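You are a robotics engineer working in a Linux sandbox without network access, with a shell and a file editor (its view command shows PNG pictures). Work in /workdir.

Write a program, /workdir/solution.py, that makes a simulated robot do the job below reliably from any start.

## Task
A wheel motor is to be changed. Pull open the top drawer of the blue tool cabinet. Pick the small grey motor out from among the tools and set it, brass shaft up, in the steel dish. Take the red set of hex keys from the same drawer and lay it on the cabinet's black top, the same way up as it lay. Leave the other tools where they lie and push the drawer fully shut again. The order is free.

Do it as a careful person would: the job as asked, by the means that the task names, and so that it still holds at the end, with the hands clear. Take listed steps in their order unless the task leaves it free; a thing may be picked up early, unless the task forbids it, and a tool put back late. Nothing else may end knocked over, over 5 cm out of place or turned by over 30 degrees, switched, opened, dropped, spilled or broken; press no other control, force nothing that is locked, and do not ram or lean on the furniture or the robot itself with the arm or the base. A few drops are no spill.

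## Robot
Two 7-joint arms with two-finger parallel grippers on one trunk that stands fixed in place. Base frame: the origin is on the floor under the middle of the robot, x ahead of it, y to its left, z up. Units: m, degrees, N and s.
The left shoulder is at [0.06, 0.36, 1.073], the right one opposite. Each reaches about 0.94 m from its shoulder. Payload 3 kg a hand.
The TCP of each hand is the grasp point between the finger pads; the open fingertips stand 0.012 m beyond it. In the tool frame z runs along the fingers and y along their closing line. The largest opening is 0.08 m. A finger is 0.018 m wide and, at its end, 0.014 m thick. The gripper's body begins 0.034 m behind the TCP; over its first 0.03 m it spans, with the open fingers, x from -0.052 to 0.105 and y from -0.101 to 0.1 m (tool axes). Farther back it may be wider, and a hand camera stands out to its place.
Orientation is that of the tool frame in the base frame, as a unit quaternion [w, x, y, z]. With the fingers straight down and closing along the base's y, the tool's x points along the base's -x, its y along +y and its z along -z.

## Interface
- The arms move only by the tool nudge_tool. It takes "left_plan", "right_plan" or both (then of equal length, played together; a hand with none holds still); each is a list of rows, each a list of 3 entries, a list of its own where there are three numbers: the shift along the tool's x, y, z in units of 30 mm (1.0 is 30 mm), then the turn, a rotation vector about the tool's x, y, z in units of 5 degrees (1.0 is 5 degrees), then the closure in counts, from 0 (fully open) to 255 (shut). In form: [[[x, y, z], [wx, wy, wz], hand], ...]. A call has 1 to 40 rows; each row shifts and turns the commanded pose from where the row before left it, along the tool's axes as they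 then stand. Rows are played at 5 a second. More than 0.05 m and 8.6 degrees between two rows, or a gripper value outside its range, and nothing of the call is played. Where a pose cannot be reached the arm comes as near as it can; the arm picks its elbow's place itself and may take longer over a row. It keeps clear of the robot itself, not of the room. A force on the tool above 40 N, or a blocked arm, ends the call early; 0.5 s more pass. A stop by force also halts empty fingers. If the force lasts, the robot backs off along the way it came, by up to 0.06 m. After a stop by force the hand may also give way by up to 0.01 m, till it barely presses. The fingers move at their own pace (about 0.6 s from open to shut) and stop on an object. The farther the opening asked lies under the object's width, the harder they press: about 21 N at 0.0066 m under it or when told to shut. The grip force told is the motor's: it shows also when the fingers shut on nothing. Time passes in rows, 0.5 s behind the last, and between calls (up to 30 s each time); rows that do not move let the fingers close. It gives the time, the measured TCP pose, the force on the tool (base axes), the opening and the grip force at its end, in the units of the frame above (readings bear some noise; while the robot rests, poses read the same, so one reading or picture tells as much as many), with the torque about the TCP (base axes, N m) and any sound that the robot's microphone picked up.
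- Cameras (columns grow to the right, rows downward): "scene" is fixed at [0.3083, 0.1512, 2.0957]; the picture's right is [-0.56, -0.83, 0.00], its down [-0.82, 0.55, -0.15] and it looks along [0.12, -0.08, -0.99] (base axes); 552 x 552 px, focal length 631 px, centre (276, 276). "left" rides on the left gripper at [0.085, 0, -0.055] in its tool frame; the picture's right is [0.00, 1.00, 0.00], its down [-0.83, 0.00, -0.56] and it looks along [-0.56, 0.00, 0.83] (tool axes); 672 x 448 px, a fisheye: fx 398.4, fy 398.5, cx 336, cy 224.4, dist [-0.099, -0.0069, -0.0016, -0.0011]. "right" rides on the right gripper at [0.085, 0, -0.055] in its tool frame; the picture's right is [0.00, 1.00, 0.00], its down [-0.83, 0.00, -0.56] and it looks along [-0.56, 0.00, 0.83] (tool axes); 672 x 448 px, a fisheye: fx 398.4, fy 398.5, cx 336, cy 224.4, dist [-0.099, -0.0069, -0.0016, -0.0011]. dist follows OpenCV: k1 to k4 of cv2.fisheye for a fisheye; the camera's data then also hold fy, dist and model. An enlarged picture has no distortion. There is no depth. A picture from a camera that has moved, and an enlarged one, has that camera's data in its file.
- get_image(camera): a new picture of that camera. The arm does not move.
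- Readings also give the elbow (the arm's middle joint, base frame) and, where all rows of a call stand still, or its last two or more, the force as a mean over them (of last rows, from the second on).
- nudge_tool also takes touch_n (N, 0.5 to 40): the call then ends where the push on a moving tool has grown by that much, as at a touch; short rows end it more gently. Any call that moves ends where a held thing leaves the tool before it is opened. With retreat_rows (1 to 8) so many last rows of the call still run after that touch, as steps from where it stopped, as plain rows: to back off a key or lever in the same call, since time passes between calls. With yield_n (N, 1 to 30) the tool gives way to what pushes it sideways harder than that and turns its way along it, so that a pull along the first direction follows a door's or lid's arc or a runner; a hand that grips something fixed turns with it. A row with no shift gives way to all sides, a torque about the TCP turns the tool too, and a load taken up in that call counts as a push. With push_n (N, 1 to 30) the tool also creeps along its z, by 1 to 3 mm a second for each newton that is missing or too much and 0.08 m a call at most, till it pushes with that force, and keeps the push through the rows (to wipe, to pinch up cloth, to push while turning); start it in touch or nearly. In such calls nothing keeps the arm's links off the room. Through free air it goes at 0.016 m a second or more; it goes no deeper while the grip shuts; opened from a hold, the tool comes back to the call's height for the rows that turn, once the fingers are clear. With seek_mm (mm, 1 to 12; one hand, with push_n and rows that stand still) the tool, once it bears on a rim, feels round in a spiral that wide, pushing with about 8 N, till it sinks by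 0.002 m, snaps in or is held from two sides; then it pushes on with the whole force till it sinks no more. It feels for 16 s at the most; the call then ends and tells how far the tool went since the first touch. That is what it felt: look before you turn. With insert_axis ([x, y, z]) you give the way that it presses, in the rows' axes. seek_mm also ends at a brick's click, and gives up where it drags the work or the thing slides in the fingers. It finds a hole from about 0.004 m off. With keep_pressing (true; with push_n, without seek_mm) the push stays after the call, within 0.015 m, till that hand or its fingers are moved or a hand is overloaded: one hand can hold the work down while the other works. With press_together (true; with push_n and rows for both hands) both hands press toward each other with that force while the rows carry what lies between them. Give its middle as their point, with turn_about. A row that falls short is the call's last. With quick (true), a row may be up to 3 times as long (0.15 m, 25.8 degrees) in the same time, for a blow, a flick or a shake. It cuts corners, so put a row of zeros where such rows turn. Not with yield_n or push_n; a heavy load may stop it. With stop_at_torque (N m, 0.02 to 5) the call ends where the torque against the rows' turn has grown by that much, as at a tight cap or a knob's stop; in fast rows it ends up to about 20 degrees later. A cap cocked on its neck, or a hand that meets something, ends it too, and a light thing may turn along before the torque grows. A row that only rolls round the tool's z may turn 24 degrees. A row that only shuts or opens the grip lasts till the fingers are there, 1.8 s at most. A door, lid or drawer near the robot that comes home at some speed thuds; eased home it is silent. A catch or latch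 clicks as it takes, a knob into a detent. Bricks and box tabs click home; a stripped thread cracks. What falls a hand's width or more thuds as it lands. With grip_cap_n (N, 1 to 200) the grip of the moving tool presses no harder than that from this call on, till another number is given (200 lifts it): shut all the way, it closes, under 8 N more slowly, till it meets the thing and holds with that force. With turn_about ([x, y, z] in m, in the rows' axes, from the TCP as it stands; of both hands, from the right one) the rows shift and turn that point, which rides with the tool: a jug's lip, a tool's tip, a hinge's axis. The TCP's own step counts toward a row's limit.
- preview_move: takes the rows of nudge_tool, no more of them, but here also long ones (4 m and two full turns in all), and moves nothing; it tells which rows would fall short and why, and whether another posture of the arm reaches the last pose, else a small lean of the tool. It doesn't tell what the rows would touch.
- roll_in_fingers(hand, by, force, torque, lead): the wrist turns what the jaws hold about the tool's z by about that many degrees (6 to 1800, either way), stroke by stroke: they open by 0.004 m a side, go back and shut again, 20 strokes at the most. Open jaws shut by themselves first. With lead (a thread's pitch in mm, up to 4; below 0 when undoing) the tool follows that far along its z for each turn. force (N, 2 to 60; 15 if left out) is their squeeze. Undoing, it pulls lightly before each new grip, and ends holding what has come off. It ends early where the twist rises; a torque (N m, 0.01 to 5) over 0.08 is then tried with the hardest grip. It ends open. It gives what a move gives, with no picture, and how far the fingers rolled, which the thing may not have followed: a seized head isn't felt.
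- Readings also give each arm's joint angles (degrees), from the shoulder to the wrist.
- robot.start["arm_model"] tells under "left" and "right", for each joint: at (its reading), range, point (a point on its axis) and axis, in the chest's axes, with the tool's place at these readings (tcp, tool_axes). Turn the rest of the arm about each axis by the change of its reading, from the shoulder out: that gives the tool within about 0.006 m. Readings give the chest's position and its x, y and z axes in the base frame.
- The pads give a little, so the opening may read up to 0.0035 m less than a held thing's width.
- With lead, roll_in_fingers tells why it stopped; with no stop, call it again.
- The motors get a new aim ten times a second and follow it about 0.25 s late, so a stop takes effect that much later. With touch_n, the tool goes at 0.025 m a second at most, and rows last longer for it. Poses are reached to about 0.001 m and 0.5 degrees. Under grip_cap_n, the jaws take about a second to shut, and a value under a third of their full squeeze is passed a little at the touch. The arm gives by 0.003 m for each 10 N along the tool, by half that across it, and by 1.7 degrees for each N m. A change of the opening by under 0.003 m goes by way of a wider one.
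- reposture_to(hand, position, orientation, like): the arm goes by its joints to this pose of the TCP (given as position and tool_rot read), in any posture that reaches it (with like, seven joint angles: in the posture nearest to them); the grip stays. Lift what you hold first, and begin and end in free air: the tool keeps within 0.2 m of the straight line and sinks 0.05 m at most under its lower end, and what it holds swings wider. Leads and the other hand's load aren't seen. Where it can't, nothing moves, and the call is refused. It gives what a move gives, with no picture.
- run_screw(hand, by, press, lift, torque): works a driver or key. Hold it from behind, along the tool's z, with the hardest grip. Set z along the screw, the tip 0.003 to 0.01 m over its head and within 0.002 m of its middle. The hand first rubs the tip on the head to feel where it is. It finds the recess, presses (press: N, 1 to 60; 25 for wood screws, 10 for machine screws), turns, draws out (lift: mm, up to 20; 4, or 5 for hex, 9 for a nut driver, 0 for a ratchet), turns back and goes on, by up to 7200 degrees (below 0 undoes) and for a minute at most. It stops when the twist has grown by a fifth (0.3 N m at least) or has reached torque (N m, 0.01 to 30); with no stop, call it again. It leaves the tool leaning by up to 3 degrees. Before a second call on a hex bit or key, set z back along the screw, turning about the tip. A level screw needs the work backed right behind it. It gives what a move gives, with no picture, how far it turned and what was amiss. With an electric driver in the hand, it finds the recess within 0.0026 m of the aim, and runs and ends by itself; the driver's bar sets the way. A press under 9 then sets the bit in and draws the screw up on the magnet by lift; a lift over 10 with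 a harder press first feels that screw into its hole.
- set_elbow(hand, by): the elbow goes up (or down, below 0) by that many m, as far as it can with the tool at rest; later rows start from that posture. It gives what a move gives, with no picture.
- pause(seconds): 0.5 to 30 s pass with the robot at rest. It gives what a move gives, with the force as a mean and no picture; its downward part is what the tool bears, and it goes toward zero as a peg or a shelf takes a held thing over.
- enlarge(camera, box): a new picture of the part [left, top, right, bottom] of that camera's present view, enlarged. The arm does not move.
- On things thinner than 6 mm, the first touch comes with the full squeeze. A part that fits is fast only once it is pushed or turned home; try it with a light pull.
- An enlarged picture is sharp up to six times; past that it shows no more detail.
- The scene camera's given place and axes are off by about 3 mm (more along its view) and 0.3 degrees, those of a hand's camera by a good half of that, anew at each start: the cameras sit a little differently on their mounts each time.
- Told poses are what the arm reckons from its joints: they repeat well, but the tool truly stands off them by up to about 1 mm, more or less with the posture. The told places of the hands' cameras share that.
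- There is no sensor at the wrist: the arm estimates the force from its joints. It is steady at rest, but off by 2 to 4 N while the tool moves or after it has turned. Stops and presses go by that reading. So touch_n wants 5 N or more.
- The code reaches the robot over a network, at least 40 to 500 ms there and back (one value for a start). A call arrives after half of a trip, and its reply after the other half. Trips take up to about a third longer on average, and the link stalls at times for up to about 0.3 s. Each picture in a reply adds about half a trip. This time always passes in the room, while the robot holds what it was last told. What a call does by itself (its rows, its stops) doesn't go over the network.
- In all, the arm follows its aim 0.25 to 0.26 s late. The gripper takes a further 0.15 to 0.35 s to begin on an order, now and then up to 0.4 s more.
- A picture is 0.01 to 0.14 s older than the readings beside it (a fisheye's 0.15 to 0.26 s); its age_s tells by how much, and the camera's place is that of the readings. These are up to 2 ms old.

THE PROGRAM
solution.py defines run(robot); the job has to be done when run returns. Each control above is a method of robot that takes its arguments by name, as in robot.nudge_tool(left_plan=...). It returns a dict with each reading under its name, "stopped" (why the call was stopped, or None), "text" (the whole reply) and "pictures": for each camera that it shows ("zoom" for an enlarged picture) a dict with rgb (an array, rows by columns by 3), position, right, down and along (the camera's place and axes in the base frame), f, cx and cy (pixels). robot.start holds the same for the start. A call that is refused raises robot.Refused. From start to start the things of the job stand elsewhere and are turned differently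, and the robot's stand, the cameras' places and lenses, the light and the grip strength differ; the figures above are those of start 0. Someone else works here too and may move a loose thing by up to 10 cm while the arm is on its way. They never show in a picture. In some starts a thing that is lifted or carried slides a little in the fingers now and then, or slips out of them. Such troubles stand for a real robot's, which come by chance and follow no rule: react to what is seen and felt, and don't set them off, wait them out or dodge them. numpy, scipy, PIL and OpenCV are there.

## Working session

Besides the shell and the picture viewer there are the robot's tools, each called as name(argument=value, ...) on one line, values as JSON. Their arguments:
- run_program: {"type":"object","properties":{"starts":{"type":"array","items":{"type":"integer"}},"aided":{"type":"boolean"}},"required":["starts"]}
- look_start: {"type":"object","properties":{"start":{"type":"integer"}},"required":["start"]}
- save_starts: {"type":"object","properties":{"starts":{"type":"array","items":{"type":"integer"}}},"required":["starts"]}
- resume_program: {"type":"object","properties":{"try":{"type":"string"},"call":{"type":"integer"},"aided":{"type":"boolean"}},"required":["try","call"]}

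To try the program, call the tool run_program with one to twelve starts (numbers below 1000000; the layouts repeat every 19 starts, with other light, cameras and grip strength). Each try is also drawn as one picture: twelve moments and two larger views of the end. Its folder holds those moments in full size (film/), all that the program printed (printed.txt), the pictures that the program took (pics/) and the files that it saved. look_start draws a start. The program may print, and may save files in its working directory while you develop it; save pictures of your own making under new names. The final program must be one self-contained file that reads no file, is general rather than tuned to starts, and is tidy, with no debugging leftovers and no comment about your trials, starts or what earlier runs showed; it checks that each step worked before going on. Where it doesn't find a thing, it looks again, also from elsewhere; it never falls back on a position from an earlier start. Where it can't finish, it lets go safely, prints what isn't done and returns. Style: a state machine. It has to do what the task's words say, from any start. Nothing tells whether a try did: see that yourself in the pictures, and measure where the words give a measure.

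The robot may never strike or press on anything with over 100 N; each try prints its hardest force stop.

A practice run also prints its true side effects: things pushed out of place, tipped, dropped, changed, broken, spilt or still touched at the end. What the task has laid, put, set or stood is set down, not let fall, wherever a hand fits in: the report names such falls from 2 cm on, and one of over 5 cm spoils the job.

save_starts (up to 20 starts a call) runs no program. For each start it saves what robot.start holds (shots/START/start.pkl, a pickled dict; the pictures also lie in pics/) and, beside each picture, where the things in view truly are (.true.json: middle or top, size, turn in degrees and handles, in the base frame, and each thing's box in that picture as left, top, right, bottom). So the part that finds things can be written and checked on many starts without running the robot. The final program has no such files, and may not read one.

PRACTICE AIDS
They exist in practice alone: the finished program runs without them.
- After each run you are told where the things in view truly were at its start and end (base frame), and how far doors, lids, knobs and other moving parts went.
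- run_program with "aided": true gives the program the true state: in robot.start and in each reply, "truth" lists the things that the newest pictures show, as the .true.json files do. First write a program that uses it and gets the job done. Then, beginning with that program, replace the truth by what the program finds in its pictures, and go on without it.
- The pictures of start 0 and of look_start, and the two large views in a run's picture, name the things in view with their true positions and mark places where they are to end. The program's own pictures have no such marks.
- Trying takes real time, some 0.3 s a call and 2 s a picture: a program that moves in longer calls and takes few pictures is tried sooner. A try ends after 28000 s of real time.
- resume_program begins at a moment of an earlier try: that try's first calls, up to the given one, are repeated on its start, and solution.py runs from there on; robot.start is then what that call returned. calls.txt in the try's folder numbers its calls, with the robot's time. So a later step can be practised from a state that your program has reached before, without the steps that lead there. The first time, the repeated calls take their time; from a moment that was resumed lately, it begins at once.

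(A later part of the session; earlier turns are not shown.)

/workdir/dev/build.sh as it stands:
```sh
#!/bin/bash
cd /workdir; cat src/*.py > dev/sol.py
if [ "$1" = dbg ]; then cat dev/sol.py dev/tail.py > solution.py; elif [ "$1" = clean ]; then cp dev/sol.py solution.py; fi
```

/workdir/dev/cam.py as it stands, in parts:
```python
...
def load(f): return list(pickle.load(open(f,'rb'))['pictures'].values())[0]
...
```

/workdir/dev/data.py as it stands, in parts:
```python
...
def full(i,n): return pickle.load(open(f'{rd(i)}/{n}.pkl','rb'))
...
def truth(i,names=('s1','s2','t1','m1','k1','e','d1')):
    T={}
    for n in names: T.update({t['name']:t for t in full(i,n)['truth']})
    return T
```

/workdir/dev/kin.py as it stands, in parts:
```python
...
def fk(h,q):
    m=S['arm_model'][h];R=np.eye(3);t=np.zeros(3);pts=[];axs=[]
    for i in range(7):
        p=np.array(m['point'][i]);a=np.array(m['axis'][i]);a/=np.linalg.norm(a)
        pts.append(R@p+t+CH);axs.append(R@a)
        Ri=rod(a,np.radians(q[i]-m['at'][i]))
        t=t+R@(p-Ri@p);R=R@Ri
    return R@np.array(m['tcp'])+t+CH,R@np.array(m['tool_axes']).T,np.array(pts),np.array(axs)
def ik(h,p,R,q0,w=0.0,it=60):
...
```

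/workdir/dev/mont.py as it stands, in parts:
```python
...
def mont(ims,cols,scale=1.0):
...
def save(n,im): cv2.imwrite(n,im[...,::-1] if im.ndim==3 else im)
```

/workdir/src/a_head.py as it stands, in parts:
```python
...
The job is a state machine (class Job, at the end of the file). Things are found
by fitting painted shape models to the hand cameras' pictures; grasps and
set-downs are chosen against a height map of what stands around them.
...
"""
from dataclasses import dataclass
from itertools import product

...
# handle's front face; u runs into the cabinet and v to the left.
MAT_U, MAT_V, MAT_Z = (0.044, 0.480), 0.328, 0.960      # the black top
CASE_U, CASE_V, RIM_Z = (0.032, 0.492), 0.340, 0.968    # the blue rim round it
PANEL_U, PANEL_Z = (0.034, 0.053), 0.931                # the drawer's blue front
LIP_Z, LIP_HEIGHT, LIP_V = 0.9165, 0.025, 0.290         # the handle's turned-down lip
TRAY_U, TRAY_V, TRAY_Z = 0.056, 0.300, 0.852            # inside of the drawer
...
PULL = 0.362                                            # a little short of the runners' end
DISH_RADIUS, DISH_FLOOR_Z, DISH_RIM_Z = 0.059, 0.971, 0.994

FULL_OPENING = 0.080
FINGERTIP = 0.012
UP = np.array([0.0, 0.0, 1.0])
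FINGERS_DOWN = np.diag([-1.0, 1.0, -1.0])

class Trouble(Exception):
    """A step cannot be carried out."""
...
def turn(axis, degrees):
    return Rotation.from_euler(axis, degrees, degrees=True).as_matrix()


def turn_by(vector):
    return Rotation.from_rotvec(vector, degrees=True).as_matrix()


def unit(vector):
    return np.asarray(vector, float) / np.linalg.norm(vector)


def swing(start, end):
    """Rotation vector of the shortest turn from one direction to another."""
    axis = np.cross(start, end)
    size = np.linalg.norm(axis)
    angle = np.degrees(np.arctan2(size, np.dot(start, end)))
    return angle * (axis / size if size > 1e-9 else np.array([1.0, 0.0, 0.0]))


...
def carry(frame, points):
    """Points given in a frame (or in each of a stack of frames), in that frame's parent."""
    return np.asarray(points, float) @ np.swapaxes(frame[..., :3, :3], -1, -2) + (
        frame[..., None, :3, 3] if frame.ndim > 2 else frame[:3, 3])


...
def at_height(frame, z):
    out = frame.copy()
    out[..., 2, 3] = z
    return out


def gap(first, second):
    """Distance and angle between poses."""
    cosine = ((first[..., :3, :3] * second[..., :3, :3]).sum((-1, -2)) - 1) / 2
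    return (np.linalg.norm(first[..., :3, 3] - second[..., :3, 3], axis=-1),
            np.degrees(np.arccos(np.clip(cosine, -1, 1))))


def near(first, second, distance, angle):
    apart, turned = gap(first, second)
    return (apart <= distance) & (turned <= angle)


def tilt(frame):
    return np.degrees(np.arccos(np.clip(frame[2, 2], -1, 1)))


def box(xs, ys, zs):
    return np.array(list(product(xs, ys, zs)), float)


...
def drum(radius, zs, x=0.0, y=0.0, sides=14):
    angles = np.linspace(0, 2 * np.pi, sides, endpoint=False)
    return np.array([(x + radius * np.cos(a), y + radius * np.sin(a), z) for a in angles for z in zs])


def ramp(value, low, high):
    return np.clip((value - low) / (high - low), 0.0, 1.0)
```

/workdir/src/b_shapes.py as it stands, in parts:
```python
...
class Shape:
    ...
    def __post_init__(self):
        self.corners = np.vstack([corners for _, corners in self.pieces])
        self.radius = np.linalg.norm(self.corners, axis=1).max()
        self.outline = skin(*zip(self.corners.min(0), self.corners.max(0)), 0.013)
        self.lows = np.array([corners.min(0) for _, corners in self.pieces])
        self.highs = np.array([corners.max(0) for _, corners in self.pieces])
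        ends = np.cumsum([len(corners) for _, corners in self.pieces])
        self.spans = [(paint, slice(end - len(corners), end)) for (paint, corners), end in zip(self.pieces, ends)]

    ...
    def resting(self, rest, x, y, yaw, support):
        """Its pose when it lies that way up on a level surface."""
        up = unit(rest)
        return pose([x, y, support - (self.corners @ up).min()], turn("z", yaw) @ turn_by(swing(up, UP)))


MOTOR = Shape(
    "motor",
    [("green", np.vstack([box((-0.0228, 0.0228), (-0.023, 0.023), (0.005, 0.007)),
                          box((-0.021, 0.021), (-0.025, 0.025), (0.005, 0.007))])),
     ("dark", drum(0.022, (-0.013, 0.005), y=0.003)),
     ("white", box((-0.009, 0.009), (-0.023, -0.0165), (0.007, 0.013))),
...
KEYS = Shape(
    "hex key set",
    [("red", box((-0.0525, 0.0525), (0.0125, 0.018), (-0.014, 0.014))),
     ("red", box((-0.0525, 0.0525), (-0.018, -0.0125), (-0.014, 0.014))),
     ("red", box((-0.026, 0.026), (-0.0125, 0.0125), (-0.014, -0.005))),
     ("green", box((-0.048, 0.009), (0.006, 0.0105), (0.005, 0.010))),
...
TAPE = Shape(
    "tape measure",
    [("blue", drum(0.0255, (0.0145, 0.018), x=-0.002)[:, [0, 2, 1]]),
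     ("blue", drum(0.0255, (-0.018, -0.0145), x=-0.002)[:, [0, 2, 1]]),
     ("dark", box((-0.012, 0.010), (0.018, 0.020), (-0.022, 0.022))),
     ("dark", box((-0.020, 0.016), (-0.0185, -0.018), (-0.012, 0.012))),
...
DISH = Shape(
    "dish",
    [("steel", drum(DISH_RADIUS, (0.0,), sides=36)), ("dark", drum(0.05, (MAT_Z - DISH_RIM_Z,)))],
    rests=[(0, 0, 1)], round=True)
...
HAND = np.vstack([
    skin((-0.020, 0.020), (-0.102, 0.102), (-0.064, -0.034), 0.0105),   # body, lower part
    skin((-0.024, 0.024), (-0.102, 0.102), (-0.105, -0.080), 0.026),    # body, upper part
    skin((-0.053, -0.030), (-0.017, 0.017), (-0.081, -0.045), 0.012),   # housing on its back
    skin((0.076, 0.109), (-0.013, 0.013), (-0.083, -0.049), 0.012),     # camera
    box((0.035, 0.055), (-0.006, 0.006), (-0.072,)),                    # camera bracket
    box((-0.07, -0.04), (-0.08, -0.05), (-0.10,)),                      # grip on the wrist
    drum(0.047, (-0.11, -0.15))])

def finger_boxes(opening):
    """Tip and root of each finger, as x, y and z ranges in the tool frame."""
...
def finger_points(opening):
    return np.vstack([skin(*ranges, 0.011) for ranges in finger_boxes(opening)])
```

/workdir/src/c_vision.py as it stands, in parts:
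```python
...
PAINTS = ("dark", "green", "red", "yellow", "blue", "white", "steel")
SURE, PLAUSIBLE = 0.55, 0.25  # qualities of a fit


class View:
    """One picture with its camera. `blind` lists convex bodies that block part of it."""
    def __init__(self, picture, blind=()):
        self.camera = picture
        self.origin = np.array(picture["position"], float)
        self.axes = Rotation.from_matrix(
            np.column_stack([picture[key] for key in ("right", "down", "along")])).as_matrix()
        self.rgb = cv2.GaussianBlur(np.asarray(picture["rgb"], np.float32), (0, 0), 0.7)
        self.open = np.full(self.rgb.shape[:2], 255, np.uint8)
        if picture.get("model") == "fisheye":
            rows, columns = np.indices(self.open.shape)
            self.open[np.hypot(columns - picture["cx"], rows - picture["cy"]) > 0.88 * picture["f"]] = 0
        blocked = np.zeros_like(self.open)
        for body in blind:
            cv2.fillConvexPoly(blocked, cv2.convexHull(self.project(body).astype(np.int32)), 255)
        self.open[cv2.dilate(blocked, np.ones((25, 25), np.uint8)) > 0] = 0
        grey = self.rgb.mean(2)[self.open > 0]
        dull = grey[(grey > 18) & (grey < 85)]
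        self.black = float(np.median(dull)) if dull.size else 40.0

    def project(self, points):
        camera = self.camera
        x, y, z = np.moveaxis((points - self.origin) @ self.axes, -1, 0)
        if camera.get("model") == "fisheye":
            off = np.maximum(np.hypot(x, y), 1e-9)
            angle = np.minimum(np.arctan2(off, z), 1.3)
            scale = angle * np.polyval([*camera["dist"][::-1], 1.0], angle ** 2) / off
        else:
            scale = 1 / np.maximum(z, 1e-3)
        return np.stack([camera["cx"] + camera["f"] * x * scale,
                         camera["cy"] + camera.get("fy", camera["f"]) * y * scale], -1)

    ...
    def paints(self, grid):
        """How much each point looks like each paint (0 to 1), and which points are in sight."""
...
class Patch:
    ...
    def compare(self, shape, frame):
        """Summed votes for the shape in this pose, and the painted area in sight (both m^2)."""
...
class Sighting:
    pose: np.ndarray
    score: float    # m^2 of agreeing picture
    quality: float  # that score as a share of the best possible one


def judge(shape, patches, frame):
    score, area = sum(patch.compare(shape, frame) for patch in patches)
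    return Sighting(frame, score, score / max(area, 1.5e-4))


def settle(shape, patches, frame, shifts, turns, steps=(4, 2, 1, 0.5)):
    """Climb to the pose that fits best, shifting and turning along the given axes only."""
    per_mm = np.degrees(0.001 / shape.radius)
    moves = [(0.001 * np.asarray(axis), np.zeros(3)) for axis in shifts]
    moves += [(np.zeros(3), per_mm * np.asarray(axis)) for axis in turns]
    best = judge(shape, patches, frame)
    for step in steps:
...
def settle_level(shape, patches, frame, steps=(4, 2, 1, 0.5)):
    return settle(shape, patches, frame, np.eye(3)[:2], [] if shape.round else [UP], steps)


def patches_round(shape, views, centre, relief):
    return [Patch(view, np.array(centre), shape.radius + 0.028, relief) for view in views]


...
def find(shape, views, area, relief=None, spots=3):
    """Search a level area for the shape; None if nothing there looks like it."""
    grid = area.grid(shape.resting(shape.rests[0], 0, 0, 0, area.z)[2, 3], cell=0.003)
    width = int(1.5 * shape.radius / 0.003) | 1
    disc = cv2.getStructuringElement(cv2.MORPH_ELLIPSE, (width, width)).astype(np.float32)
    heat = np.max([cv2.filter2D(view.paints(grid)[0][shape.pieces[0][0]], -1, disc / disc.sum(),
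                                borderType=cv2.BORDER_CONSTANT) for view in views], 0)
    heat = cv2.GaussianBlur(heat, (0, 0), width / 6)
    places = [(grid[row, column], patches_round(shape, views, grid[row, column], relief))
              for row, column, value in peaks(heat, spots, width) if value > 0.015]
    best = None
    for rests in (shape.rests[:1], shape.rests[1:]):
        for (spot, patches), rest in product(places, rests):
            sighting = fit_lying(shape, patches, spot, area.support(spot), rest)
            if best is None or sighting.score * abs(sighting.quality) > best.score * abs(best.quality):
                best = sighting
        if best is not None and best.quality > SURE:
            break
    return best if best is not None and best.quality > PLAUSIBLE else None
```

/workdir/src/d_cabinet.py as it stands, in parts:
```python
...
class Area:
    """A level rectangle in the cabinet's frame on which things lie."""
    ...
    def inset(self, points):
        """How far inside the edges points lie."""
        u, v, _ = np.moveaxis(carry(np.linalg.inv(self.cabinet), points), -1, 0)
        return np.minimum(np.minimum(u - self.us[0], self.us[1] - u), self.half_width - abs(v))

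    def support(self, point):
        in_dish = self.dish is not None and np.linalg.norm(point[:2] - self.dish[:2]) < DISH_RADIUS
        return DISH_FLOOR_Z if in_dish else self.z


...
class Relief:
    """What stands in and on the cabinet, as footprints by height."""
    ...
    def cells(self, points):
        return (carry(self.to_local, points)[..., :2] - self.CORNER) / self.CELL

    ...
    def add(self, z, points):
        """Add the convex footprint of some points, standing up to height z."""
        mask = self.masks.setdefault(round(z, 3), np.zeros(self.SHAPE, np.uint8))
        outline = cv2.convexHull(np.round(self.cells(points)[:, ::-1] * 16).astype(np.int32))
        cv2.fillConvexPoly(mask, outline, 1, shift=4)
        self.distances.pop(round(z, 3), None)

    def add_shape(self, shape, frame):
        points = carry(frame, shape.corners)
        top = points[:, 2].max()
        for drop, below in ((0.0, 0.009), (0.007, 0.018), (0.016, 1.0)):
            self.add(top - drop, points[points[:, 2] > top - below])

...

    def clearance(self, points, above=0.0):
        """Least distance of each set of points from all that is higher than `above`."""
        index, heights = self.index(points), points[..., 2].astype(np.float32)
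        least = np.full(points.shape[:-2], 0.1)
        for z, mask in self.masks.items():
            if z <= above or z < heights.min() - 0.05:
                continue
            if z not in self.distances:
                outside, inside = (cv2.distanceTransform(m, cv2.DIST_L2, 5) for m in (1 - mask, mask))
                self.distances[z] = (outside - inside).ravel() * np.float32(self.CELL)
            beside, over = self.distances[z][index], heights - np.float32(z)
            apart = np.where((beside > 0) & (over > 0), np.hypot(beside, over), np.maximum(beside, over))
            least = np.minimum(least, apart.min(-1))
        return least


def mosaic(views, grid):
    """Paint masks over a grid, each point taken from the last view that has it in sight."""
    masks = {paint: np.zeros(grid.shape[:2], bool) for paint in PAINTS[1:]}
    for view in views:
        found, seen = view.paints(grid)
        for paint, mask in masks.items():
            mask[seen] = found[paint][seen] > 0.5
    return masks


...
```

```bash
cd /workdir && python - <<'EOF'
import re
def sub(path, old, new):
    s=open(path).read(); assert s.count(old)==1,(path,old,s.count(old)); open(path,'w').write(s.replace(old,new))
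sub('src/a_head.py','from dataclasses import dataclass\nfrom itertools import product','from collections import Counter\nfrom copy import copy\nfrom dataclasses import dataclass\nfrom enum import Enum, auto\nfrom itertools import product')
sub('src/a_head.py','(0.044, 0.480), 0.328','(0.041, 0.480), 0.328')
sub('src/a_head.py','LIP_Z, LIP_HEIGHT, LIP_V = 0.9165, 0.025, 0.290         # the handle\'s turned-down lip','LIP_Z, LIP_HEIGHT = 0.9165, 0.025                       # the handle\'s turned-down lip')
sub('src/a_head.py','DISH_RADIUS, DISH_FLOOR_Z, DISH_RIM_Z = 0.059, 0.971, 0.994\n','''DISH_RADIUS, DISH_FLOOR_Z, DISH_RIM_Z = 0.059, 0.971, 0.994
TOOLS_Z, ODDMENTS_Z, BINDER_Z = 0.894, 0.994, 1.290     # heights allowed for other things
CLEAR_Z = 1.025                                         # above all but the binder
''')
sub('src/a_head.py','FINGERTIP = 0.012\n','FINGERTIP = 0.012\nCAMERA = np.array([0.085, 0.0, -0.055])                 # in the tool frame\n')
sub('src/a_head.py','def box(xs','''def hand_rotation(yaw, lean):
    """Fingers down and tipped ahead by `lean`, with the camera behind them."""
    return turn("z", yaw) @ turn("y", -lean) @ FINGERS_DOWN


def wrapped(degrees):
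    return (degrees + 180) % 360 - 180


def bearing(vector):
    return np.degrees(np.arctan2(vector[..., 1], vector[..., 0]))


def box(xs''')
sub('src/b_shapes.py','drum(0.047, (-0.11, -0.15))])','drum(0.047, (-0.11, -0.15, -0.22, -0.29))])                         # wrist')
sub('src/c_vision.py','''        blocked = np.zeros_like(self.open)
        for body in blind:
            cv2.fillConvexPoly(blocked, cv2.convexHull(self.project(body).astype(np.int32)), 255)
        self.open[cv2.dilate(blocked, np.ones((25, 25), np.uint8)) > 0] = 0
''','''        for body in blind:
            self.open = self.without(body, 12).open
''')
sub('src/c_vision.py','''    def project(self''','''    def without(self, body, border=5):
        """The same view with a convex body, and so many pixels round it, out of sight."""
        other = copy(self)
        other.open = self.open.copy()
        outline = cv2.convexHull(self.project(body).astype(np.int32))
        cv2.fillConvexPoly(other.open, outline, 0)
        cv2.polylines(other.open, [outline], True, 0, 2 * border)
        return other

    def project(self''')
sub('src/c_vision.py','''    score: float    # m^2 of agreeing picture
    quality: float  # that score as a share of the best possible one


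def judge(shape, patches, frame):
    score, area = sum(patch.compare(shape, frame) for patch in patches)
    return Sighting(frame, score, score / max(area, 1.5e-4))
''','''    score: float    # m^2 of agreeing picture
    area: float     # m^2 in sight, which is the best possible score

    @property
    def quality(self):
        return self.score / max(self.area, GLIMPSE)

    @property
    def merit(self):
        return self.score * abs(self.quality)


def judge(shape, patches, frame):
    return Sighting(frame, *sum(patch.compare(shape, frame) for patch in patches))
''')
sub('src/c_vision.py','SURE, PLAUSIBLE = 0.55, 0.25  # qualities of a fit\n','SURE, PLAUSIBLE = 0.55, 0.25  # qualities of a fit\nGLIMPSE = 3e-4                # m^2; less of a thing than this tells nothing\n')
sub('src/c_vision.py','if best is None or sighting.score * abs(sighting.quality) > best.score * abs(best.quality):','if area.inset(sighting.pose[:3, 3]) > shape.girth and (best is None or sighting.merit > best.merit):')
sub('src/c_vision.py','    heat = cv2.GaussianBlur(heat, (0, 0), width / 6)\n','    heat = cv2.GaussianBlur(heat, (0, 0), width / 6) * (area.inset(grid) > shape.girth)\n')
sub('src/b_shapes.py','''        self.outline = skin''','''        self.girth = 0.8 * (self.corners[:, 0].max() if self.round else np.ptp(self.corners, axis=0).min() / 2)
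        self.outline = skin''')
s=open('src/d_cabinet.py').read()
s=s[:s.index('def mosaic(')].rstrip()+'\n'
open('src/d_cabinet.py','w').write(s)
EOF
cat > src/e_scene.py <<'EOF'


def painted(views, grid, paints):
    """Where on a grid all the views that have it in sight show one of these paints."""
    shown, denied = np.zeros((2,) + grid.shape[:2], bool)
    for view in views:
        found, seen = view.paints(grid)
        mask = np.max([found[paint] for paint in paints], 0) > 0.5
        shown |= mask
        denied |= seen & (cv2.dilate(mask.astype(np.uint8), np.ones((3, 3), np.uint8)) == 0)
    return (shown & ~denied).astype(np.uint8)


def blobs(mask, grid, least_width, bridge=1):
    """The grid points of each blob that is so many cells wide, after bridging gaps along v."""
    mask = cv2.morphologyEx(mask, cv2.MORPH_OPEN, np.ones((least_width, least_width), np.uint8))
    mask = cv2.morphologyEx(mask, cv2.MORPH_CLOSE, np.ones((1, bridge), np.uint8))
    count, labels = cv2.connectedComponents(mask)
    return [grid[labels == label] for label in range(1, count)]


class Scene:
    """What is known of the cabinet and the things in and on it."""

    def __init__(self, cabinet):
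        self.cabinet = cabinet
        self.travel = 0.0   # of the top drawer
        self.poses = {}     # by shape, of the things whose place is known
        self.others = []    # (height, footprint) of everything else

    @property
    def tray(self):
        return Area(self.cabinet, (TRAY_U - self.travel, CASE_U[0] + 0.02), TRAY_V, TRAY_Z)

    @property
    def top(self):
        dish = self.poses.get(DISH)
        return Area(self.cabinet, MAT_U, MAT_V, MAT_Z, None if dish is None else dish[:3, 3])

    def local(self, points):
        return carry(np.linalg.inv(self.cabinet), points)

    def relief(self, without=None):
        relief = Relief(self.cabinet, self.travel)
        for z, footprint in self.others:
            relief.add(z, footprint)
        for shape, frame in self.poses.items():
            if shape is not without:
                relief.add_shape(shape, frame)
        return relief

    def survey(self, top_views, tray_views):
        """Forget where things were, and find them in these pictures."""
        self.poses, self.others = {}, []
        bare = self.relief()
        for shape in (DISH, KEYS, MOTOR, TAPE):
            sightings = [find(shape, top_views, self.top) if shape is not TAPE else None,
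                         find(shape, tray_views, self.tray, bare) if shape is not DISH and tray_views else None]
            best = max(filter(None, sightings), key=lambda sighting: sighting.merit, default=None)
            if best is not None:
                self.poses[shape] = best.pose
                if shape is not DISH:
                    top_views, tray_views = (self.blank(views, shape) for views in (top_views, tray_views))
        self.map_others(self.blank(top_views, DISH), tray_views)

    def blank(self, views, shape):
        if shape not in self.poses:
            return views
        return [view.without(carry(self.poses[shape], shape.corners)) for view in views]

    def map_others(self, top_views, tray_views):
        margin = 6  # cells along the edges, where rims and walls show
        grid = self.top.grid(MAT_Z + 0.01, 0.003)[margin:-margin, margin:-margin]
        self.others += [(BINDER_Z, blob) for blob in blobs(painted(top_views, grid, ["blue"]), grid, 7)]
        self.others += [(ODDMENTS_Z, blob) for blob in blobs(
            painted(top_views, grid, ["steel", "red", "green"]), grid, 4)]
        if tray_views:
            grid = self.tray.grid(TRAY_Z + 0.018, 0.003)[margin:-margin, margin:-margin]
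            handles = blobs(painted(tray_views, grid, ["red", "yellow"]), grid, 3, bridge=25)
            metal = blobs(painted(tray_views, grid, ["white"]), grid, 2, bridge=5)
            self.others += [(TOOLS_Z, blob) for blob in handles + metal]

    def resight(self, shape, view):
        """The thing's pose by a new picture (the known one if out of sight); None if it has gone."""
        frame = self.poses[shape]
        patches = patches_round(shape, [view], frame[:3, 3], self.relief(without=shape))
        if judge(shape, patches, frame).area < 2 * GLIMPSE:
            return frame
        sighting = settle_level(shape, patches, frame)
        return sighting.pose if sighting.quality > PLAUSIBLE and near(sighting.pose, frame, 0.015, 15) else None

    def is_placed(self, part):
        """Whether the motor stands in the dish, or the key set lies on the top, the right way up."""
        frame = self.poses.get(part)
        if frame is None or tilt(frame) > 15 or frame[2, 3] < MAT_Z:
            return False
        in_dish = self.top.support(frame[:3, 3]) == DISH_FLOOR_Z
        return in_dish if part is MOTOR else not in_dish and self.top.inset(carry(frame, part.corners)).min() > 0
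EOF
cat > src/f_arm.py <<'EOF'


# ---------------------------------------------------------------- the arms

BRISK, STEADY, GENTLE, CREEP = 0.040, 0.020, 0.005, 0.0025  # m a row


class Arm:
    """One arm: its kinematics, its readings and its moves."""

    def __init__(self, robot, readings, side):
        self.robot, self.readings, self.side = robot, readings, side
        model = readings["arm_model"][side]
        chest = pose(readings["chest position"], np.transpose(readings["chest axes"]))
        self.model_joints = np.array(model["at"])
        self.model_tool = chest @ pose(model["tcp"], np.transpose(model["tool_axes"]))
        self.pivots = carry(chest, model["point"])
        self.axes = np.array([chest[:3, :3] @ unit(axis) for axis in model["axis"]])
        self.middle, self.half_range = np.mean(model["range"], 1), np.ptp(model["range"], axis=1) / 2
        self.shoulder = self.pivots[1]
        self.outward = np.sign(self.shoulder[1])
        self.closure = 0

    @property
    def pose(self):
        w, x, y, z = self.readings[f"{self.side}_tool_rot"]
        return pose(self.readings[f"{self.side}_position"], Rotation.from_quat([x, y, z, w]).as_matrix())

    @property
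    def joints(self):
        return np.array(self.readings[f"{self.side}_joint angles"])

    @property
    def opening(self):
        return self.readings[f"{self.side}_opening"]

    def forward(self, joints):
        """Tool poses, joint pivots and joint axes for a stack of postures."""
        frame, pivots, axes = pose(np.zeros((len(joints), 3))), [], []
        for pivot, axis, angles in zip(self.pivots, self.axes, (joints - self.model_joints).T):
            pivots.append(carry(frame, [pivot])[:, 0])
            axes.append(frame[:, :3, :3] @ axis)
            spin = turn_by(angles[:, None] * axis)
            frame = frame @ pose(pivot - spin @ pivot, spin)
        return frame @ self.model_tool, np.stack(pivots, 1), np.stack(axes, 1)

    def solve(self, goals):
        """Elbow-up postures for a stack of poses, and the strain of each (infinite if out of reach)."""
        joints = np.tile([0.0, 10.0, 0.0, 100.0, 0.0, 70.0, 0.0], (len(goals), 1))
        joints[:, 0] = bearing(goals[:, :3, 3] - self.shoulder) * self.axes[0, 2]
        freedom = np.array([1, 1, 0.1, 1, 1, 1, 1])
        for attempt in range(16):
            tool, pivots, axes = self.forward(joints)
            twist = Rotation.from_matrix(goals[:, :3, :3] @ tool[:, :3, :3].transpose(0, 2, 1)).as_rotvec()
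            if attempt == 0:
                joints[:, 6] += np.degrees((twist * axes[:, 6]).sum(1))
                continue
            error = np.hstack([goals[:, :3, 3] - tool[:, :3, 3], 0.3 * twist])
            effect = np.dstack([np.cross(axes, tool[:, None, :3, 3] - pivots), 0.3 * axes]) * freedom[:, None]
            damped = effect.transpose(0, 2, 1) @ effect + 1e-4 * np.eye(6)
            change = np.degrees((effect @ np.linalg.solve(damped, error[..., None]))[..., 0]) * freedom
            joints += change * 20 / np.maximum(abs(change).max(1, keepdims=True), 20)
        joints = self.middle + wrapped(joints - self.middle)
        margin = (self.half_range - abs(joints - self.middle)).min(1)
        elbow, forearm, wrist = joints[:, 3], abs(joints[:, 4]), joints[:, 5]
        strain = ramp(margin, 35, 8) + 1.5 * ramp(elbow, 55, 33) + ramp(forearm, 40, 80) + ramp(wrist, 30, 10)
        reached = (np.linalg.norm(error, axis=1) < 0.001) & (margin > 8) & (elbow > 33) & (wrist > 5)
        return joints, np.where(reached, strain, np.inf)

    def path(self, start, goal, step):
        """Poses along a straight line, turning the way round that suits the last joint."""
        change = goal[:3, :3] @ start[:3, :3].T
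        lean = swing(change.T @ UP, UP)
        yaw = bearing((change @ turn_by(-lean))[:, 0])
        if max(start[2, 2], goal[2, 2]) < -0.5 and abs(yaw) > 20:
            sense = np.sign(self.forward(self.joints[None])[2][0, 6, 2])
            sweep = wrapped(bearing(goal[:3, 3] - self.shoulder) - bearing(start[:3, 3] - self.shoulder))
            centred = sweep + sense * (self.middle[6] - self.joints[6])
            yaw = centred + wrapped(yaw - centred)
        shift = goal[:3, 3] - start[:3, 3]
        angle_step = min(8.0, 300 * step)
        count = int(max(np.linalg.norm(shift) / step, np.hypot(yaw, np.linalg.norm(lean)) / angle_step)) + 1
        return [pose(start[:3, 3] + share * shift, turn("z", share * yaw) @ turn_by(share * lean) @ start[:3, :3])
                for share in np.arange(1, count + 1) / count]

    def rows(self, goals, step):
        poses = [self.pose]
        for goal in goals:
            poses += self.path(poses[-1], goal, step)
        changes = np.linalg.inv(poses[:-1]) @ poses[1:]
        spins = Rotation.from_matrix(changes[:, :3, :3]).as_rotvec(degrees=True)
        return [[(change[:3, 3] / 0.03).tolist(), (spin / 5).tolist(), self.closure]
                for change, spin in zip(changes, spins)]

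    def play(self, rows, **options):
        """Play rows; tell why they were stopped, or None."""
        for first in range(0, len(rows), 40):
            self.readings.update(self.robot.nudge_tool(**{f"{self.side}_plan": rows[first:first + 40]}, **options))
            if self.readings["stopped"]:
                return self.readings["stopped"]
        return None

    def move(self, *goals, step=BRISK):
        """Go through free air."""
        stopped = self.play(self.rows(goals, step))
        if not stopped and not near(self.pose, goals[-1], 0.004, 2):
            stopped = self.play(self.rows(goals[-1:], step))
        if stopped or not near(self.pose, goals[-1], 0.008, 4):
            raise Trouble(f"the {self.side} hand did not get there ({stopped or 'out of reach'})")

    def feel(self, goal, force=6.0, step=CREEP):
        """Go toward a pose until something is touched; tell whether it was."""
        return bool(self.play(self.rows([goal], step), touch_n=force))

    def grip(self, opening):
        self.closure = int(round(255 * (1 - min(opening / FULL_OPENING, 1.0))))
        self.play([[[0, 0, 0], [0, 0, 0], self.closure]])

    def untwist(self, goal):
        """Go to a pose in free air by the joints, into the elbow-up posture."""
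        x, y, z, w = Rotation.from_matrix(goal[:3, :3]).as_quat().tolist()
        self.readings.update(self.robot.reposture_to(
            hand=self.side, position=goal[:3, 3].tolist(), orientation=[w, x, y, z],
            like=self.solve(goal[None])[0][0].tolist()))

    def look(self, *held):
        """A picture from this hand's camera, less what its fingers and their load hide."""
        picture = self.robot.get_image(camera=self.side)["pictures"][self.side]
        fingers = [box(*ranges) for ranges in finger_boxes(self.opening)]
        return View(picture, [carry(self.pose, body) for body in (*fingers, *held)])
EOF
cat > src/g_plan.py <<'EOF'


# ---------------------------------------------------------------- choosing grasps and places

DETOUR = 6.0  # cost of setting a part down on the way, to take it again


@dataclass
class Choice:
    """A pose for a hand, at which it takes a part or sets it down."""
    arm: Arm
    tool: np.ndarray
    cost: float
    hold: np.ndarray = None     # the part's pose in the tool frame
    width: float = 0.0          # of the part between the fingers
    opening: float = 0.0        # of the fingers to get round it


def crowding(relief, tools, points, above=0.0):
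    """Cost of tool poses for how near these points come to things; infinite where they collide."""
    costs = []
    for first in range(0, len(tools), 250):
        placed = carry(tools[first:first + 250], points)
        tall, low = relief.clearance(placed, max(above, TOOLS_Z)), relief.clearance(placed, above, TOOLS_Z)
        costs.append(np.where(tall > 0.002, 4 * ramp(tall, 0.010, 0.002) ** 2, np.inf) + 8 * ramp(low, 0.006, -0.010))
    return np.concatenate(costs)


def grasp_poses(part, frame, axis, point, side, skew, pitch):
    """Variants of one way to take the part, with their costs."""
    offsets, rises, rolls = box(np.linspace(-1, 1, 5), (0.004, 0.008, 0.012, 0.015), (-8, -4, 0, 4, 8)).T
    closing = turn("z", skew) @ (side * frame[:3, axis])
    across = unit(np.cross(UP, closing))
    level = np.column_stack([across, closing, np.cross(across, closing)])
    tools = pose(carry(frame, point) + np.outer(offsets * part.grip_play, across) + np.outer(rises, UP),
                 level @ turn("x", rolls[:, None]) @ turn("y", pitch))
    costs = (0.8 * offsets ** 2 + 1.2 * ramp(rises, 0.004, 0.015) ** 2 + 0.2 * abs(rolls)
             + (pitch / 35) ** 2 + 0.13 * abs(skew))
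    return tools, costs


def grasps(arms, part, frame, relief, skews, failed):
    """The best variant of each way to take the part, for each arm that can."""
    floor = carry(frame, part.corners)[:, 2].min()
    low, high = part.corners.min(0) - 0.004, part.corners.max(0) + 0.004
    ways = []
    for (rank, (axis, width, point)), side, skew, pitch in product(
            enumerate(part.grips), (1, -1), skews, range(-40, 41, 10)):
        if abs(frame[2, axis]) > 0.4:
            continue
        opening = min((width + 0.018 * abs(np.sin(np.radians(skew)))) / np.cos(np.radians(skew)) + 0.015, FULL_OPENING)
        fingers = finger_points(opening)
        tools, costs = grasp_poses(part, frame, axis, point, side, skew, pitch)
        hand = carry(np.linalg.inv(frame) @ tools, HAND)
        costs += 0.5 * rank + crowding(relief, tools, HAND) + crowding(relief, tools, fingers, floor + 0.002)
        costs += sum(3.0 * near(tools, tool, 0.02, 25) for tool in failed)
        costs[((hand > low) & (hand < high)).all(2).any(1)] = np.inf
        costs[carry(tools, np.vstack([fingers, HAND]))[..., 2].min(1) < floor + 0.003] = np.inf
        best = np.argmin(costs)
        if np.isfinite(costs[best]):
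            ways.append((tools[best], costs[best], squared(tools[best], frame, axis), width, opening))
    for arm in arms if ways else ():
        tools = np.array([way[0] for way in ways])
        strains = np.maximum(arm.solve(tools)[1], arm.solve(at_height(tools, CLEAR_Z + 0.03))[1])
        for (tool, cost, *rest), strain in zip(ways, strains):
            if np.isfinite(strain):
                yield Choice(arm, tool, cost + strain + gap(tool, arm.pose)[1] / 400, *rest)


def squared(tool, frame, axis):
    """The part's pose in the tool frame once the fingers have turned that axis of it into line."""
    hold = np.linalg.inv(tool) @ frame
    closing = hold[:3, axis] * np.sign(hold[1, axis])
    return pose(hold[:3, 3], turn_by(swing(closing, [0.0, 1.0, 0.0])) @ hold[:3, :3])


def free_spot(arm, scene, relief):
    """A place on the top with room all round it, within easy reach."""
    spots = scene.top.grid(MAT_Z, 0.01).reshape(-1, 3)
    room = np.minimum(relief.clearance(spots[:, None], RIM_Z, limit=0.14), scene.top.inset(spots) + 0.03)
    return spots[np.argmax(room - 0.25 * np.maximum(np.linalg.norm(spots - arm.shoulder, axis=1), 0.65))]


def set_down_at(grasp, part, spots, scene, relief):
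    """The best way to stand a held part on one of these spots (the first is preferred), or None."""
    arm = grasp.arm
    yaws = range(0, 360, 15)
    frames = np.array([part.resting(UP, spot[0], spot[1], yaw, scene.top.support(spot))
                       for spot in spots for yaw in yaws])
    tools = frames @ np.linalg.inv(grasp.hold)
    costs = np.repeat(np.arange(len(spots)), len(yaws)) + gap(tools, grasp.tool)[1] / 400
    costs += np.maximum(arm.solve(tools)[1], arm.solve(at_height(tools, CLEAR_Z + 0.04))[1])
    usable = np.isfinite(costs)
    if not usable.any():
        return None
    tools, costs = tools[usable], costs[usable] + crowding(relief, tools[usable], HAND)
    costs += 3 * ramp(relief.clearance(carry(tools, HAND), CLEAR_Z), 0.035, 0.005)
    best = np.argmin(costs)
    return Choice(arm, tools[best], costs[best]) if np.isfinite(costs[best]) else None


def choose_place(grasp, part, scene, relief):
    """Where to set a held part down: at its goal, or else on the top for another grasp."""
    if part is MOTOR and DISH in scene.poses:
        middle = scene.poses[DISH][:3, 3]
        nearer = middle + 0.01 * unit((grasp.arm.shoulder - middle) * [1, 1, 0])
        place = set_down_at(grasp, part, [middle, nearer], scene, relief)
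        if place is not None:
            return place
    place = set_down_at(grasp, part, [free_spot(grasp.arm, scene, relief)], scene, relief)
    if place is not None and part is MOTOR:
        place.cost += DETOUR
    return place


def choose_grasp(arms, part, scene, failed):
    """The grasp that is cheapest together with its set-down, or None."""
    relief = scene.relief(without=part)
    best, least = None, np.inf
    for skews in ((0,), (-10, 10), (-20, 20), (-30, 30)):
        if least < 1.0 + 0.13 * skews[-1]:
            break
        for grasp in sorted(grasps(arms, part, scene.poses[part], relief, skews, failed), key=lambda one: one.cost):
            if grasp.cost >= least:
                break
            place = choose_place(grasp, part, scene, relief)
            if place is not None and grasp.cost + place.cost < least:
                best, least = grasp, grasp.cost + place.cost
    return best


def choose_viewpoint(arm, target, like, relief):
    """A pose from which the hand's camera sees a point from near by, as steeply as it can."""
    yaws, slants = box(range(0, 360, 15), (0, 20, 40, 50)).T
    rotations = np.array([hand_rotation(yaw, slant - 22) for yaw, slant in zip(yaws, slants)])
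    tools = pose(target - rotations @ (CAMERA + turn("y", -22) @ UP * 0.25), rotations)
    costs = slants / 15 + gap(tools, like)[1] / 100 + arm.solve(tools)[1]
    costs[relief.clearance(carry(tools, HAND)) < 0.04] = np.inf
    if not np.isfinite(costs).any():
        raise Trouble("no viewpoint is within reach")
    return tools[np.argmin(costs)]
EOF
python - <<'EOF'
def sub(path, old, new):
    s=open(path).read(); assert s.count(old)==1,(path,old,s.count(old)); open(path,'w').write(s.replace(old,new))
sub('/workdir/src/d_cabinet.py','''    def clearance(self, points, above=0.0):
        """Least distance of each set of points from all that is higher than `above`."""''','''    def clearance(self, points, above=0.0, up_to=np.inf, limit=0.05):
        """Least distance of each set of points from all that has its top between these heights."""''')
sub('/workdir/src/d_cabinet.py','''        least = np.full(points.shape[:-2], 0.1)
        for z, mask in self.masks.items():
            if z <= above or z < heights.min() - 0.05:''','''        least, lowest = np.full(points.shape[:-2], limit), max(above, heights.min() - limit)
        for z, mask in self.masks.items():
            if not lowest < z <= up_to:''')
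sub('/workdir/src/d_cabinet.py','''    def add_shape(self, shape, frame):
        points = carry(frame, shape.corners)
''','''    def add_dish(self, frame):
        inner, outer = (carry(frame, drum(radius, (0.0,), sides=24)) for radius in (DISH_RADIUS - 0.005, DISH_RADIUS))
        self.add(DISH_FLOOR_Z, inner)
        for index in range(24):
            self.add(DISH_RIM_Z, np.vstack([ring[[index - 1, index]] for ring in (inner, outer)]))

    def add_shape(self, shape, frame):
        points = carry(frame, shape.corners)
''')
sub('/workdir/src/e_scene.py','''            if shape is not without:
                relief.add_shape(shape, frame)''','''            if shape is DISH:
                relief.add_dish(frame)
            elif shape is not without:
                relief.add_shape(shape, frame)''')
EOF
cd /workdir; dev/build.sh; cat > dev/t4.py <<'EOF'
import sys,time,pickle;sys.path.insert(0,'dev')
from data import *;import sol;from sol import *
from t3 import view,err
from mont import *
np.set_printoptions(precision=3,suppress=True,linewidth=200)
S=pickle.load(open('shots/0/start.pkl','rb'))
arms=[Arm(None,S,s) for s in ('right','left')]
def draw(rel):
    im=np.zeros(rel.SHAPE,np.float32)
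    for z in sorted(rel.masks): im[rel.masks[z]>0]=z
    return cv2.applyColorMap((ramp(im,0.84,1.02)*255).astype(np.uint8),cv2.COLORMAP_TURBO)[...,::-1].copy()
def hand(im,rel,tool,op):
    for c in rel.cells(carry(tool,np.vstack([HAND[HAND[:,2]>-0.07],finger_points(op)]))): cv2.circle(im,(int(c[1]),int(c[0])),1,(255,255,255),-1)
def desc(g,frame):
    t=g.tool
    return '%s c%.1f z%.3f yaw%4.0f pitch%3.0f roll%2.0f w%.3f op%.3f offs%s'%(g.arm.side,g.cost,t[2,3],bearing(t[:3,1])-90,np.degrees(np.arcsin(-t[2,0])),np.degrees(np.arcsin(t[2,1])),g.width,g.opening,'' if g.hold is None else g.hold[:3,3])
if __name__=='__main__':
  print(len(HAND));ims=[]
  for i in range(19):
    T=truth(i);c=T['tool cabinet top']['top'];t0=time.time()
    sc=Scene(pose([c[0]-0.262,c[1],0]));sc.travel=T['top tool cabinet drawer']['now']
    sc.survey([view(i,'s1'),view(i,'t1')],[view(i,n) for n in (('d1','k1') if i<18 else ('m1','k1'))])
    print(i,[ (s.name[:4],np.round((f[:2,3]-T[n]['centre'][:2])*1000)) for s,n in ((DISH,'weighing dish'),(MOTOR,'spare wheel motor'),(KEYS,'hex key set'),(TAPE,'tape measure')) for f in [sc.poses.get(s)] if f is not None],round(time.time()-t0,1))
    rel=sc.relief();im=draw(rel)
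    for part in (MOTOR,KEYS):
        t0=time.time()
        g=choose_grasp(arms,part,sc,[])
        if g is None: print('   NONE',part.name);continue
        p=choose_place(g,part,sc,sc.relief(part))
        print('   ',desc(g,sc.poses[part]),'->',desc(p,None)[:45],p.tool[:2,3],round(time.time()-t0,1))
        hand(im,rel,g.tool,g.opening);hand(im,rel,p.tool,g.width)
    ims.append(im[::-1,::-1][30:650,90:590])
  save('dev/m.png',mont(ims,5,0.75))
EOF
python dev/t4.py
```

```text
534
0 [('dish', array([-1., -3.])), ('moto', array([ 1., -1.])), ('hex ', array([ 2., -5.])), ('tape', array([ 0., -1.]))] 3.0
    left c1.0 z0.877 yaw   5 pitch-10 roll 0 w0.045 op0.060 offs[ 0.001 -0.     0.012] -> left c0.1 z0.996 yaw  45 pitch-10 roll 0 w0.0 [0.756 0.208] 0.6
    left c3.9 z0.874 yaw -54 pitch-20 roll-4 w0.036 op0.055 offs[0.018 0.001 0.015] -> left c0.2 z0.982 yaw-135 pitch-20 roll-0 w0.0 [ 0.733 -0.013] 1.4
1 [('dish', array([-0., -2.])), ('moto', array([ 2., -5.])), ('hex ', array([ 3., -3.])), ('tape', array([-0., -2.]))] 0.8
    right c1.1 z0.873 yaw  30 pitch-10 roll 0 w0.050 op0.065 offs[0.002 0.    0.008] -> right c0.4 z0.992 yaw-165 pitch-10 roll 0 w0. [ 0.784 -0.028] 0.7
    left c0.1 z0.870 yaw -24 pitch -0 roll 0 w0.036 op0.051 offs[ 0.    -0.     0.004] -> left c0.1 z0.978 yaw  15 pitch  0 roll 0 w0.0 [0.719 0.132] 0.4
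2 [('dish', array([-3.,  1.])), ('moto', array([-2.,  2.])), ('hex ', array([-2., -0.])), ('tape', array([-2.,  1.]))] 2.0
    left c5.8 z0.880 yaw  35 pitch-20 roll-8 w0.045 op0.064 offs[-0.002  0.002  0.015] -> left c0.1 z0.999 yaw  60 pitch-19 roll-0 w0.0 [0.724 0.007] 3.2
    left c0.3 z0.870 yaw -88 pitch-10 roll 0 w0.036 op0.051 offs[-0.001  0.     0.004] -> left c0.0 z0.978 yaw -90 pitch-10 roll 0 w0.0 [0.709 0.162] 0.4
3 [('dish', array([-2., -1.])), ('moto', array([-2., -3.])), ('hex ', array([-2., -1.])), ('tape', array([-2., -1.]))] 0.9
    left c0.7 z0.873 yaw -18 pitch-20 roll 0 w0.045 op0.060 offs[-0.006  0.     0.006] -> left c0.4 z0.992 yaw-180 pitch-20 roll 0 w0.0 [0.807 0.018] 0.8
    left c0.3 z0.870 yaw -27 pitch -0 roll 0 w0.036 op0.051 offs[-0.011  0.     0.004] -> left c0.1 z0.978 yaw  15 pitch  0 roll 0 w0.0 [0.708 0.179] 0.4
4 [('dish', array([-3., -0.])), ('moto', array([-4., -0.])), ('hex ', array([-3., -1.])), ('tape', array([-4., -0.]))] 1.7
    right c3.9 z0.880 yaw   3 pitch-10 roll 4 w0.050 op0.065 offs[ 0.    -0.001  0.015] -> right c0.4 z0.999 yaw-150 pitch-10 roll-0 w0. [0.701 0.096] 2.4
    right c0.4 z0.870 yaw  10 pitch-20 roll 0 w0.036 op0.051 offs[-0.001  0.     0.004] -> right c0.1 z0.978 yaw -45 pitch-20 roll 0 w0. [ 0.749 -0.168] 0.4
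5 [('dish', array([-2.,  1.])), ('moto', array([-1., -2.])), ('hex ', array([ 0., -1.])), ('tape', array([-1.,  1.]))] 0.9
    left c2.3 z0.873 yaw -30 pitch-30 roll 0 w0.045 op0.064 offs[-0.001  0.001  0.008] -> left c0.1 z0.992 yaw -75 pitch-30 roll 0 w0.0 [0.684 0.113] 1.5
    left c0.7 z0.870 yaw -28 pitch 10 roll 0 w0.036 op0.051 offs[-0.01  -0.     0.006] -> left c0.0 z0.978 yaw -30 pitch 10 roll 0 w0.0 [ 0.689 -0.082] 0.4
6 [('dish', array([-1.,  0.])), ('moto', array([1., 0.])), ('hex ', array([-0.,  1.])), ('tape', array([-0.,  1.]))] 0.7
    left c0.6 z0.873 yaw -49 pitch-20 roll 0 w0.045 op0.060 offs[0.    0.    0.009] -> left c0.5 z0.992 yaw-180 pitch-20 roll 0 w0.0 [0.844 0.097] 1.5
    right c0.5 z0.870 yaw-267 pitch-10 roll 0 w0.036 op0.051 offs[-0.001  0.     0.004] -> right c0.0 z0.978 yaw  90 pitch-10 roll 0 w0. [ 0.749 -0.218] 0.5
7 [('dish', array([-1., -1.])), ('moto', array([-0., -2.])), ('hex ', array([2., 0.])), ('tape', array([ 0., -1.]))] 0.8
    left c0.6 z0.873 yaw-133 pitch 10 roll 0 w0.045 op0.060 offs[-0.002  0.     0.008] -> left c0.1 z0.992 yaw-105 pitch 10 roll 0 w0.0 [0.743 0.025] 0.8
    left c1.9 z0.870 yaw  27 pitch-20 roll 0 w0.036 op0.055 offs[0.009 0.    0.008] -> left c0.3 z0.978 yaw -90 pitch-20 roll-0 w0.0 [0.699 0.171] 0.9
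8 [('dish', array([-2., -0.])), ('moto', array([-1., -2.])), ('hex ', array([-0., -1.])), ('tape', array([-1.,  0.]))] 3.3
    left c0.1 z0.869 yaw -17 pitch-10 roll 0 w0.045 op0.060 offs[-0.004  0.     0.003] -> left c0.4 z0.988 yaw-165 pitch-10 roll 0 w0.0 [0.791 0.074] 0.8
    right c3.2 z0.878 yaw  36 pitch-40 roll 0 w0.036 op0.051 offs[0.009 0.    0.023] -> right c0.1 z0.986 yaw  90 pitch-40 roll-0 w0. [ 0.699 -0.146] 0.9
9 [('dish', array([-1., -1.])), ('moto', array([-1.,  0.])), ('hex ', array([1., 0.])), ('tape', array([-1.,  1.]))] 0.8
    left c0.8 z0.869 yaw-123 pitch -0 roll 0 w0.050 op0.065 offs[0.    0.    0.004] -> left c0.0 z0.988 yaw-120 pitch  0 roll 0 w0.0 [0.725 0.175] 0.7
    right c0.4 z0.870 yaw   3 pitch-20 roll 0 w0.036 op0.051 offs[-0.001  0.     0.004] -> right c0.2 z0.978 yaw -60 pitch-20 roll 0 w0. [ 0.749 -0.118] 0.4
10 [('dish', array([-2., -1.])), ('moto', array([-3., -0.])), ('hex ', array([-5., -5.])), ('tape', array([-2.,  1.]))] 1.7
    left c1.2 z0.873 yaw-102 pitch-30 roll 0 w0.045 op0.060 offs[-0.007  0.     0.005] -> left c0.2 z0.992 yaw-180 pitch-30 roll 0 w0.0 [0.85  0.039] 1.3
    left c2.5 z0.874 yaw  47 pitch-10 roll-8 w0.036 op0.051 offs[0.009 0.001 0.01 ] -> left c0.0 z0.982 yaw  45 pitch-10 roll 0 w0.0 [0.748 0.209] 1.0
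11 [('dish', array([-3., -1.])), ('moto', array([-3., -1.])), ('hex ', array([-2., -1.])), ('tape', array([-2.,  1.]))] 2.2
    left c0.8 z0.873 yaw  25 pitch-20 roll 0 w0.045 op0.060 offs[0.    0.    0.009] -> left c0.6 z0.992 yaw-180 pitch-20 roll 0 w0.0 [0.852 0.099] 1.0
    right c0.4 z0.870 yaw-246 pitch-10 roll 0 w0.036 op0.051 offs[-0.001  0.     0.004] -> right c0.0 z0.978 yaw-240 pitch-10 roll 0 w0. [ 0.749 -0.218] 0.4
12 [('dish', array([-3.,  0.])), ('moto', array([-2.,  1.])), ('hex ', array([-2., -0.])), ('tape', array([-2.,  2.]))] 0.9
    left c1.0 z0.873 yaw -10 pitch-20 roll 0 w0.050 op0.065 offs[-0.003 -0.     0.008] -> left c0.1 z0.992 yaw  30 pitch-20 roll 0 w0.0 [0.707 0.115] 0.7
    left c5.5 z0.878 yaw-217 pitch-10 roll 8 w0.036 op0.055 offs[ 0.02  -0.002  0.016] -> left c0.2 z0.986 yaw-210 pitch -9 roll-0 w0.0 [ 0.729 -0.069] 2.0
13 [('dish', array([-0., -1.])), ('moto', array([ 1., -2.])), ('hex ', array([-1., -1.])), ('tape', array([-1., -2.]))] 3.8
    left c0.8 z0.873 yaw -16 pitch-20 roll 0 w0.045 op0.060 offs[0.003 0.    0.01 ] -> left c0.1 z0.992 yaw  15 pitch-20 roll 0 w0.0 [ 0.658 -0.005] 0.7
    left c2.3 z0.874 yaw-190 pitch -0 roll 8 w0.036 op0.051 offs[ 0.    -0.001  0.008] -> left c0.1 z0.982 yaw-165 pitch -0 roll-0 w0.0 [0.679 0.171] 0.9
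14 [('dish', array([-2., -0.])), ('moto', array([1., 0.])), ('hex ', array([ 0., -0.])), ('tape', array([-0.,  1.]))] 2.4
    left c1.5 z0.873 yaw  -3 pitch-30 roll 0 w0.050 op0.065 offs[-0.004 -0.     0.007] -> left c0.4 z0.992 yaw-195 pitch-30 roll 0 w0.0 [0.846 0.007] 1.0
    left c1.3 z0.870 yaw -42 pitch -0 roll 0 w0.036 op0.051 offs[-0.022  0.     0.004] -> left c0.1 z0.978 yaw -75 pitch -0 roll 0 w0.0 [0.733 0.183] 0.4
15 [('dish', array([-3., -1.])), ('moto', array([-0., -1.])), ('hex ', array([-1.,  0.])), ('tape', array([-3., -0.]))] 0.9
    left c2.4 z0.877 yaw -28 pitch-20 roll-4 w0.050 op0.065 offs[-0.004  0.001  0.011] -> left c0.1 z0.996 yaw  15 pitch-20 roll-0 w0.0 [0.676 0.045] 1.7
    right c2.8 z0.874 yaw   4 pitch-10 roll-8 w0.036 op0.051 offs[0.009 0.001 0.01 ] -> right c0.0 z0.982 yaw   0 pitch-10 roll 0 w0. [ 0.71  -0.219] 1.0
16 [('dish', array([-8., -1.])), ('moto', array([-1., -1.])), ('hex ', array([-2.,  1.])), ('tape', array([-1.,  1.]))] 0.7
    left c0.6 z0.873 yaw -33 pitch-20 roll 0 w0.045 op0.060 offs[0.    0.    0.009] -> left c0.3 z0.992 yaw-165 pitch-20 roll 0 w0.0 [0.847 0.123] 0.7
    right c0.3 z0.870 yaw  65 pitch-10 roll 0 w0.036 op0.051 offs[-0.001  0.     0.004] -> right c0.0 z0.978 yaw  75 pitch-10 roll 0 w0. [ 0.749 -0.118] 0.4
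17 [('dish', array([-1., -0.])), ('moto', array([-1., -1.])), ('hex ', array([ 0., -1.])), ('tape', array([-2.,  0.]))] 3.2
    left c0.3 z0.869 yaw -75 pitch-10 roll 0 w0.045 op0.060 offs[-0.004  0.     0.003] -> left c0.0 z0.988 yaw -75 pitch-10 roll 0 w0.0 [0.718 0.215] 0.7
    right c2.9 z0.874 yaw-211 pitch-30 roll 0 w0.036 op0.051 offs[0.015 0.    0.018] -> right c0.0 z0.982 yaw-210 pitch-30 roll 0 w0. [ 0.73  -0.107] 0.9
18 [('dish', array([-2., -3.])), ('moto', array([-1., -1.])), ('hex ', array([ 1., -2.])), ('tape', array([-1., -1.]))] 0.9
    left c4.4 z0.873 yaw -10 pitch-20 roll 0 w0.050 op0.075 offs[0.    0.    0.009] -> left c0.2 z0.992 yaw  75 pitch-20 roll 0 w0.0 [0.774 0.182] 2.7
    right c0.7 z0.874 yaw -12 pitch 10 roll 0 w0.036 op0.051 offs[-0.009 -0.     0.01 ] -> right c0.0 z0.982 yaw -15 pitch 10 roll 0 w0. [ 0.688 -0.015] 0.4
```

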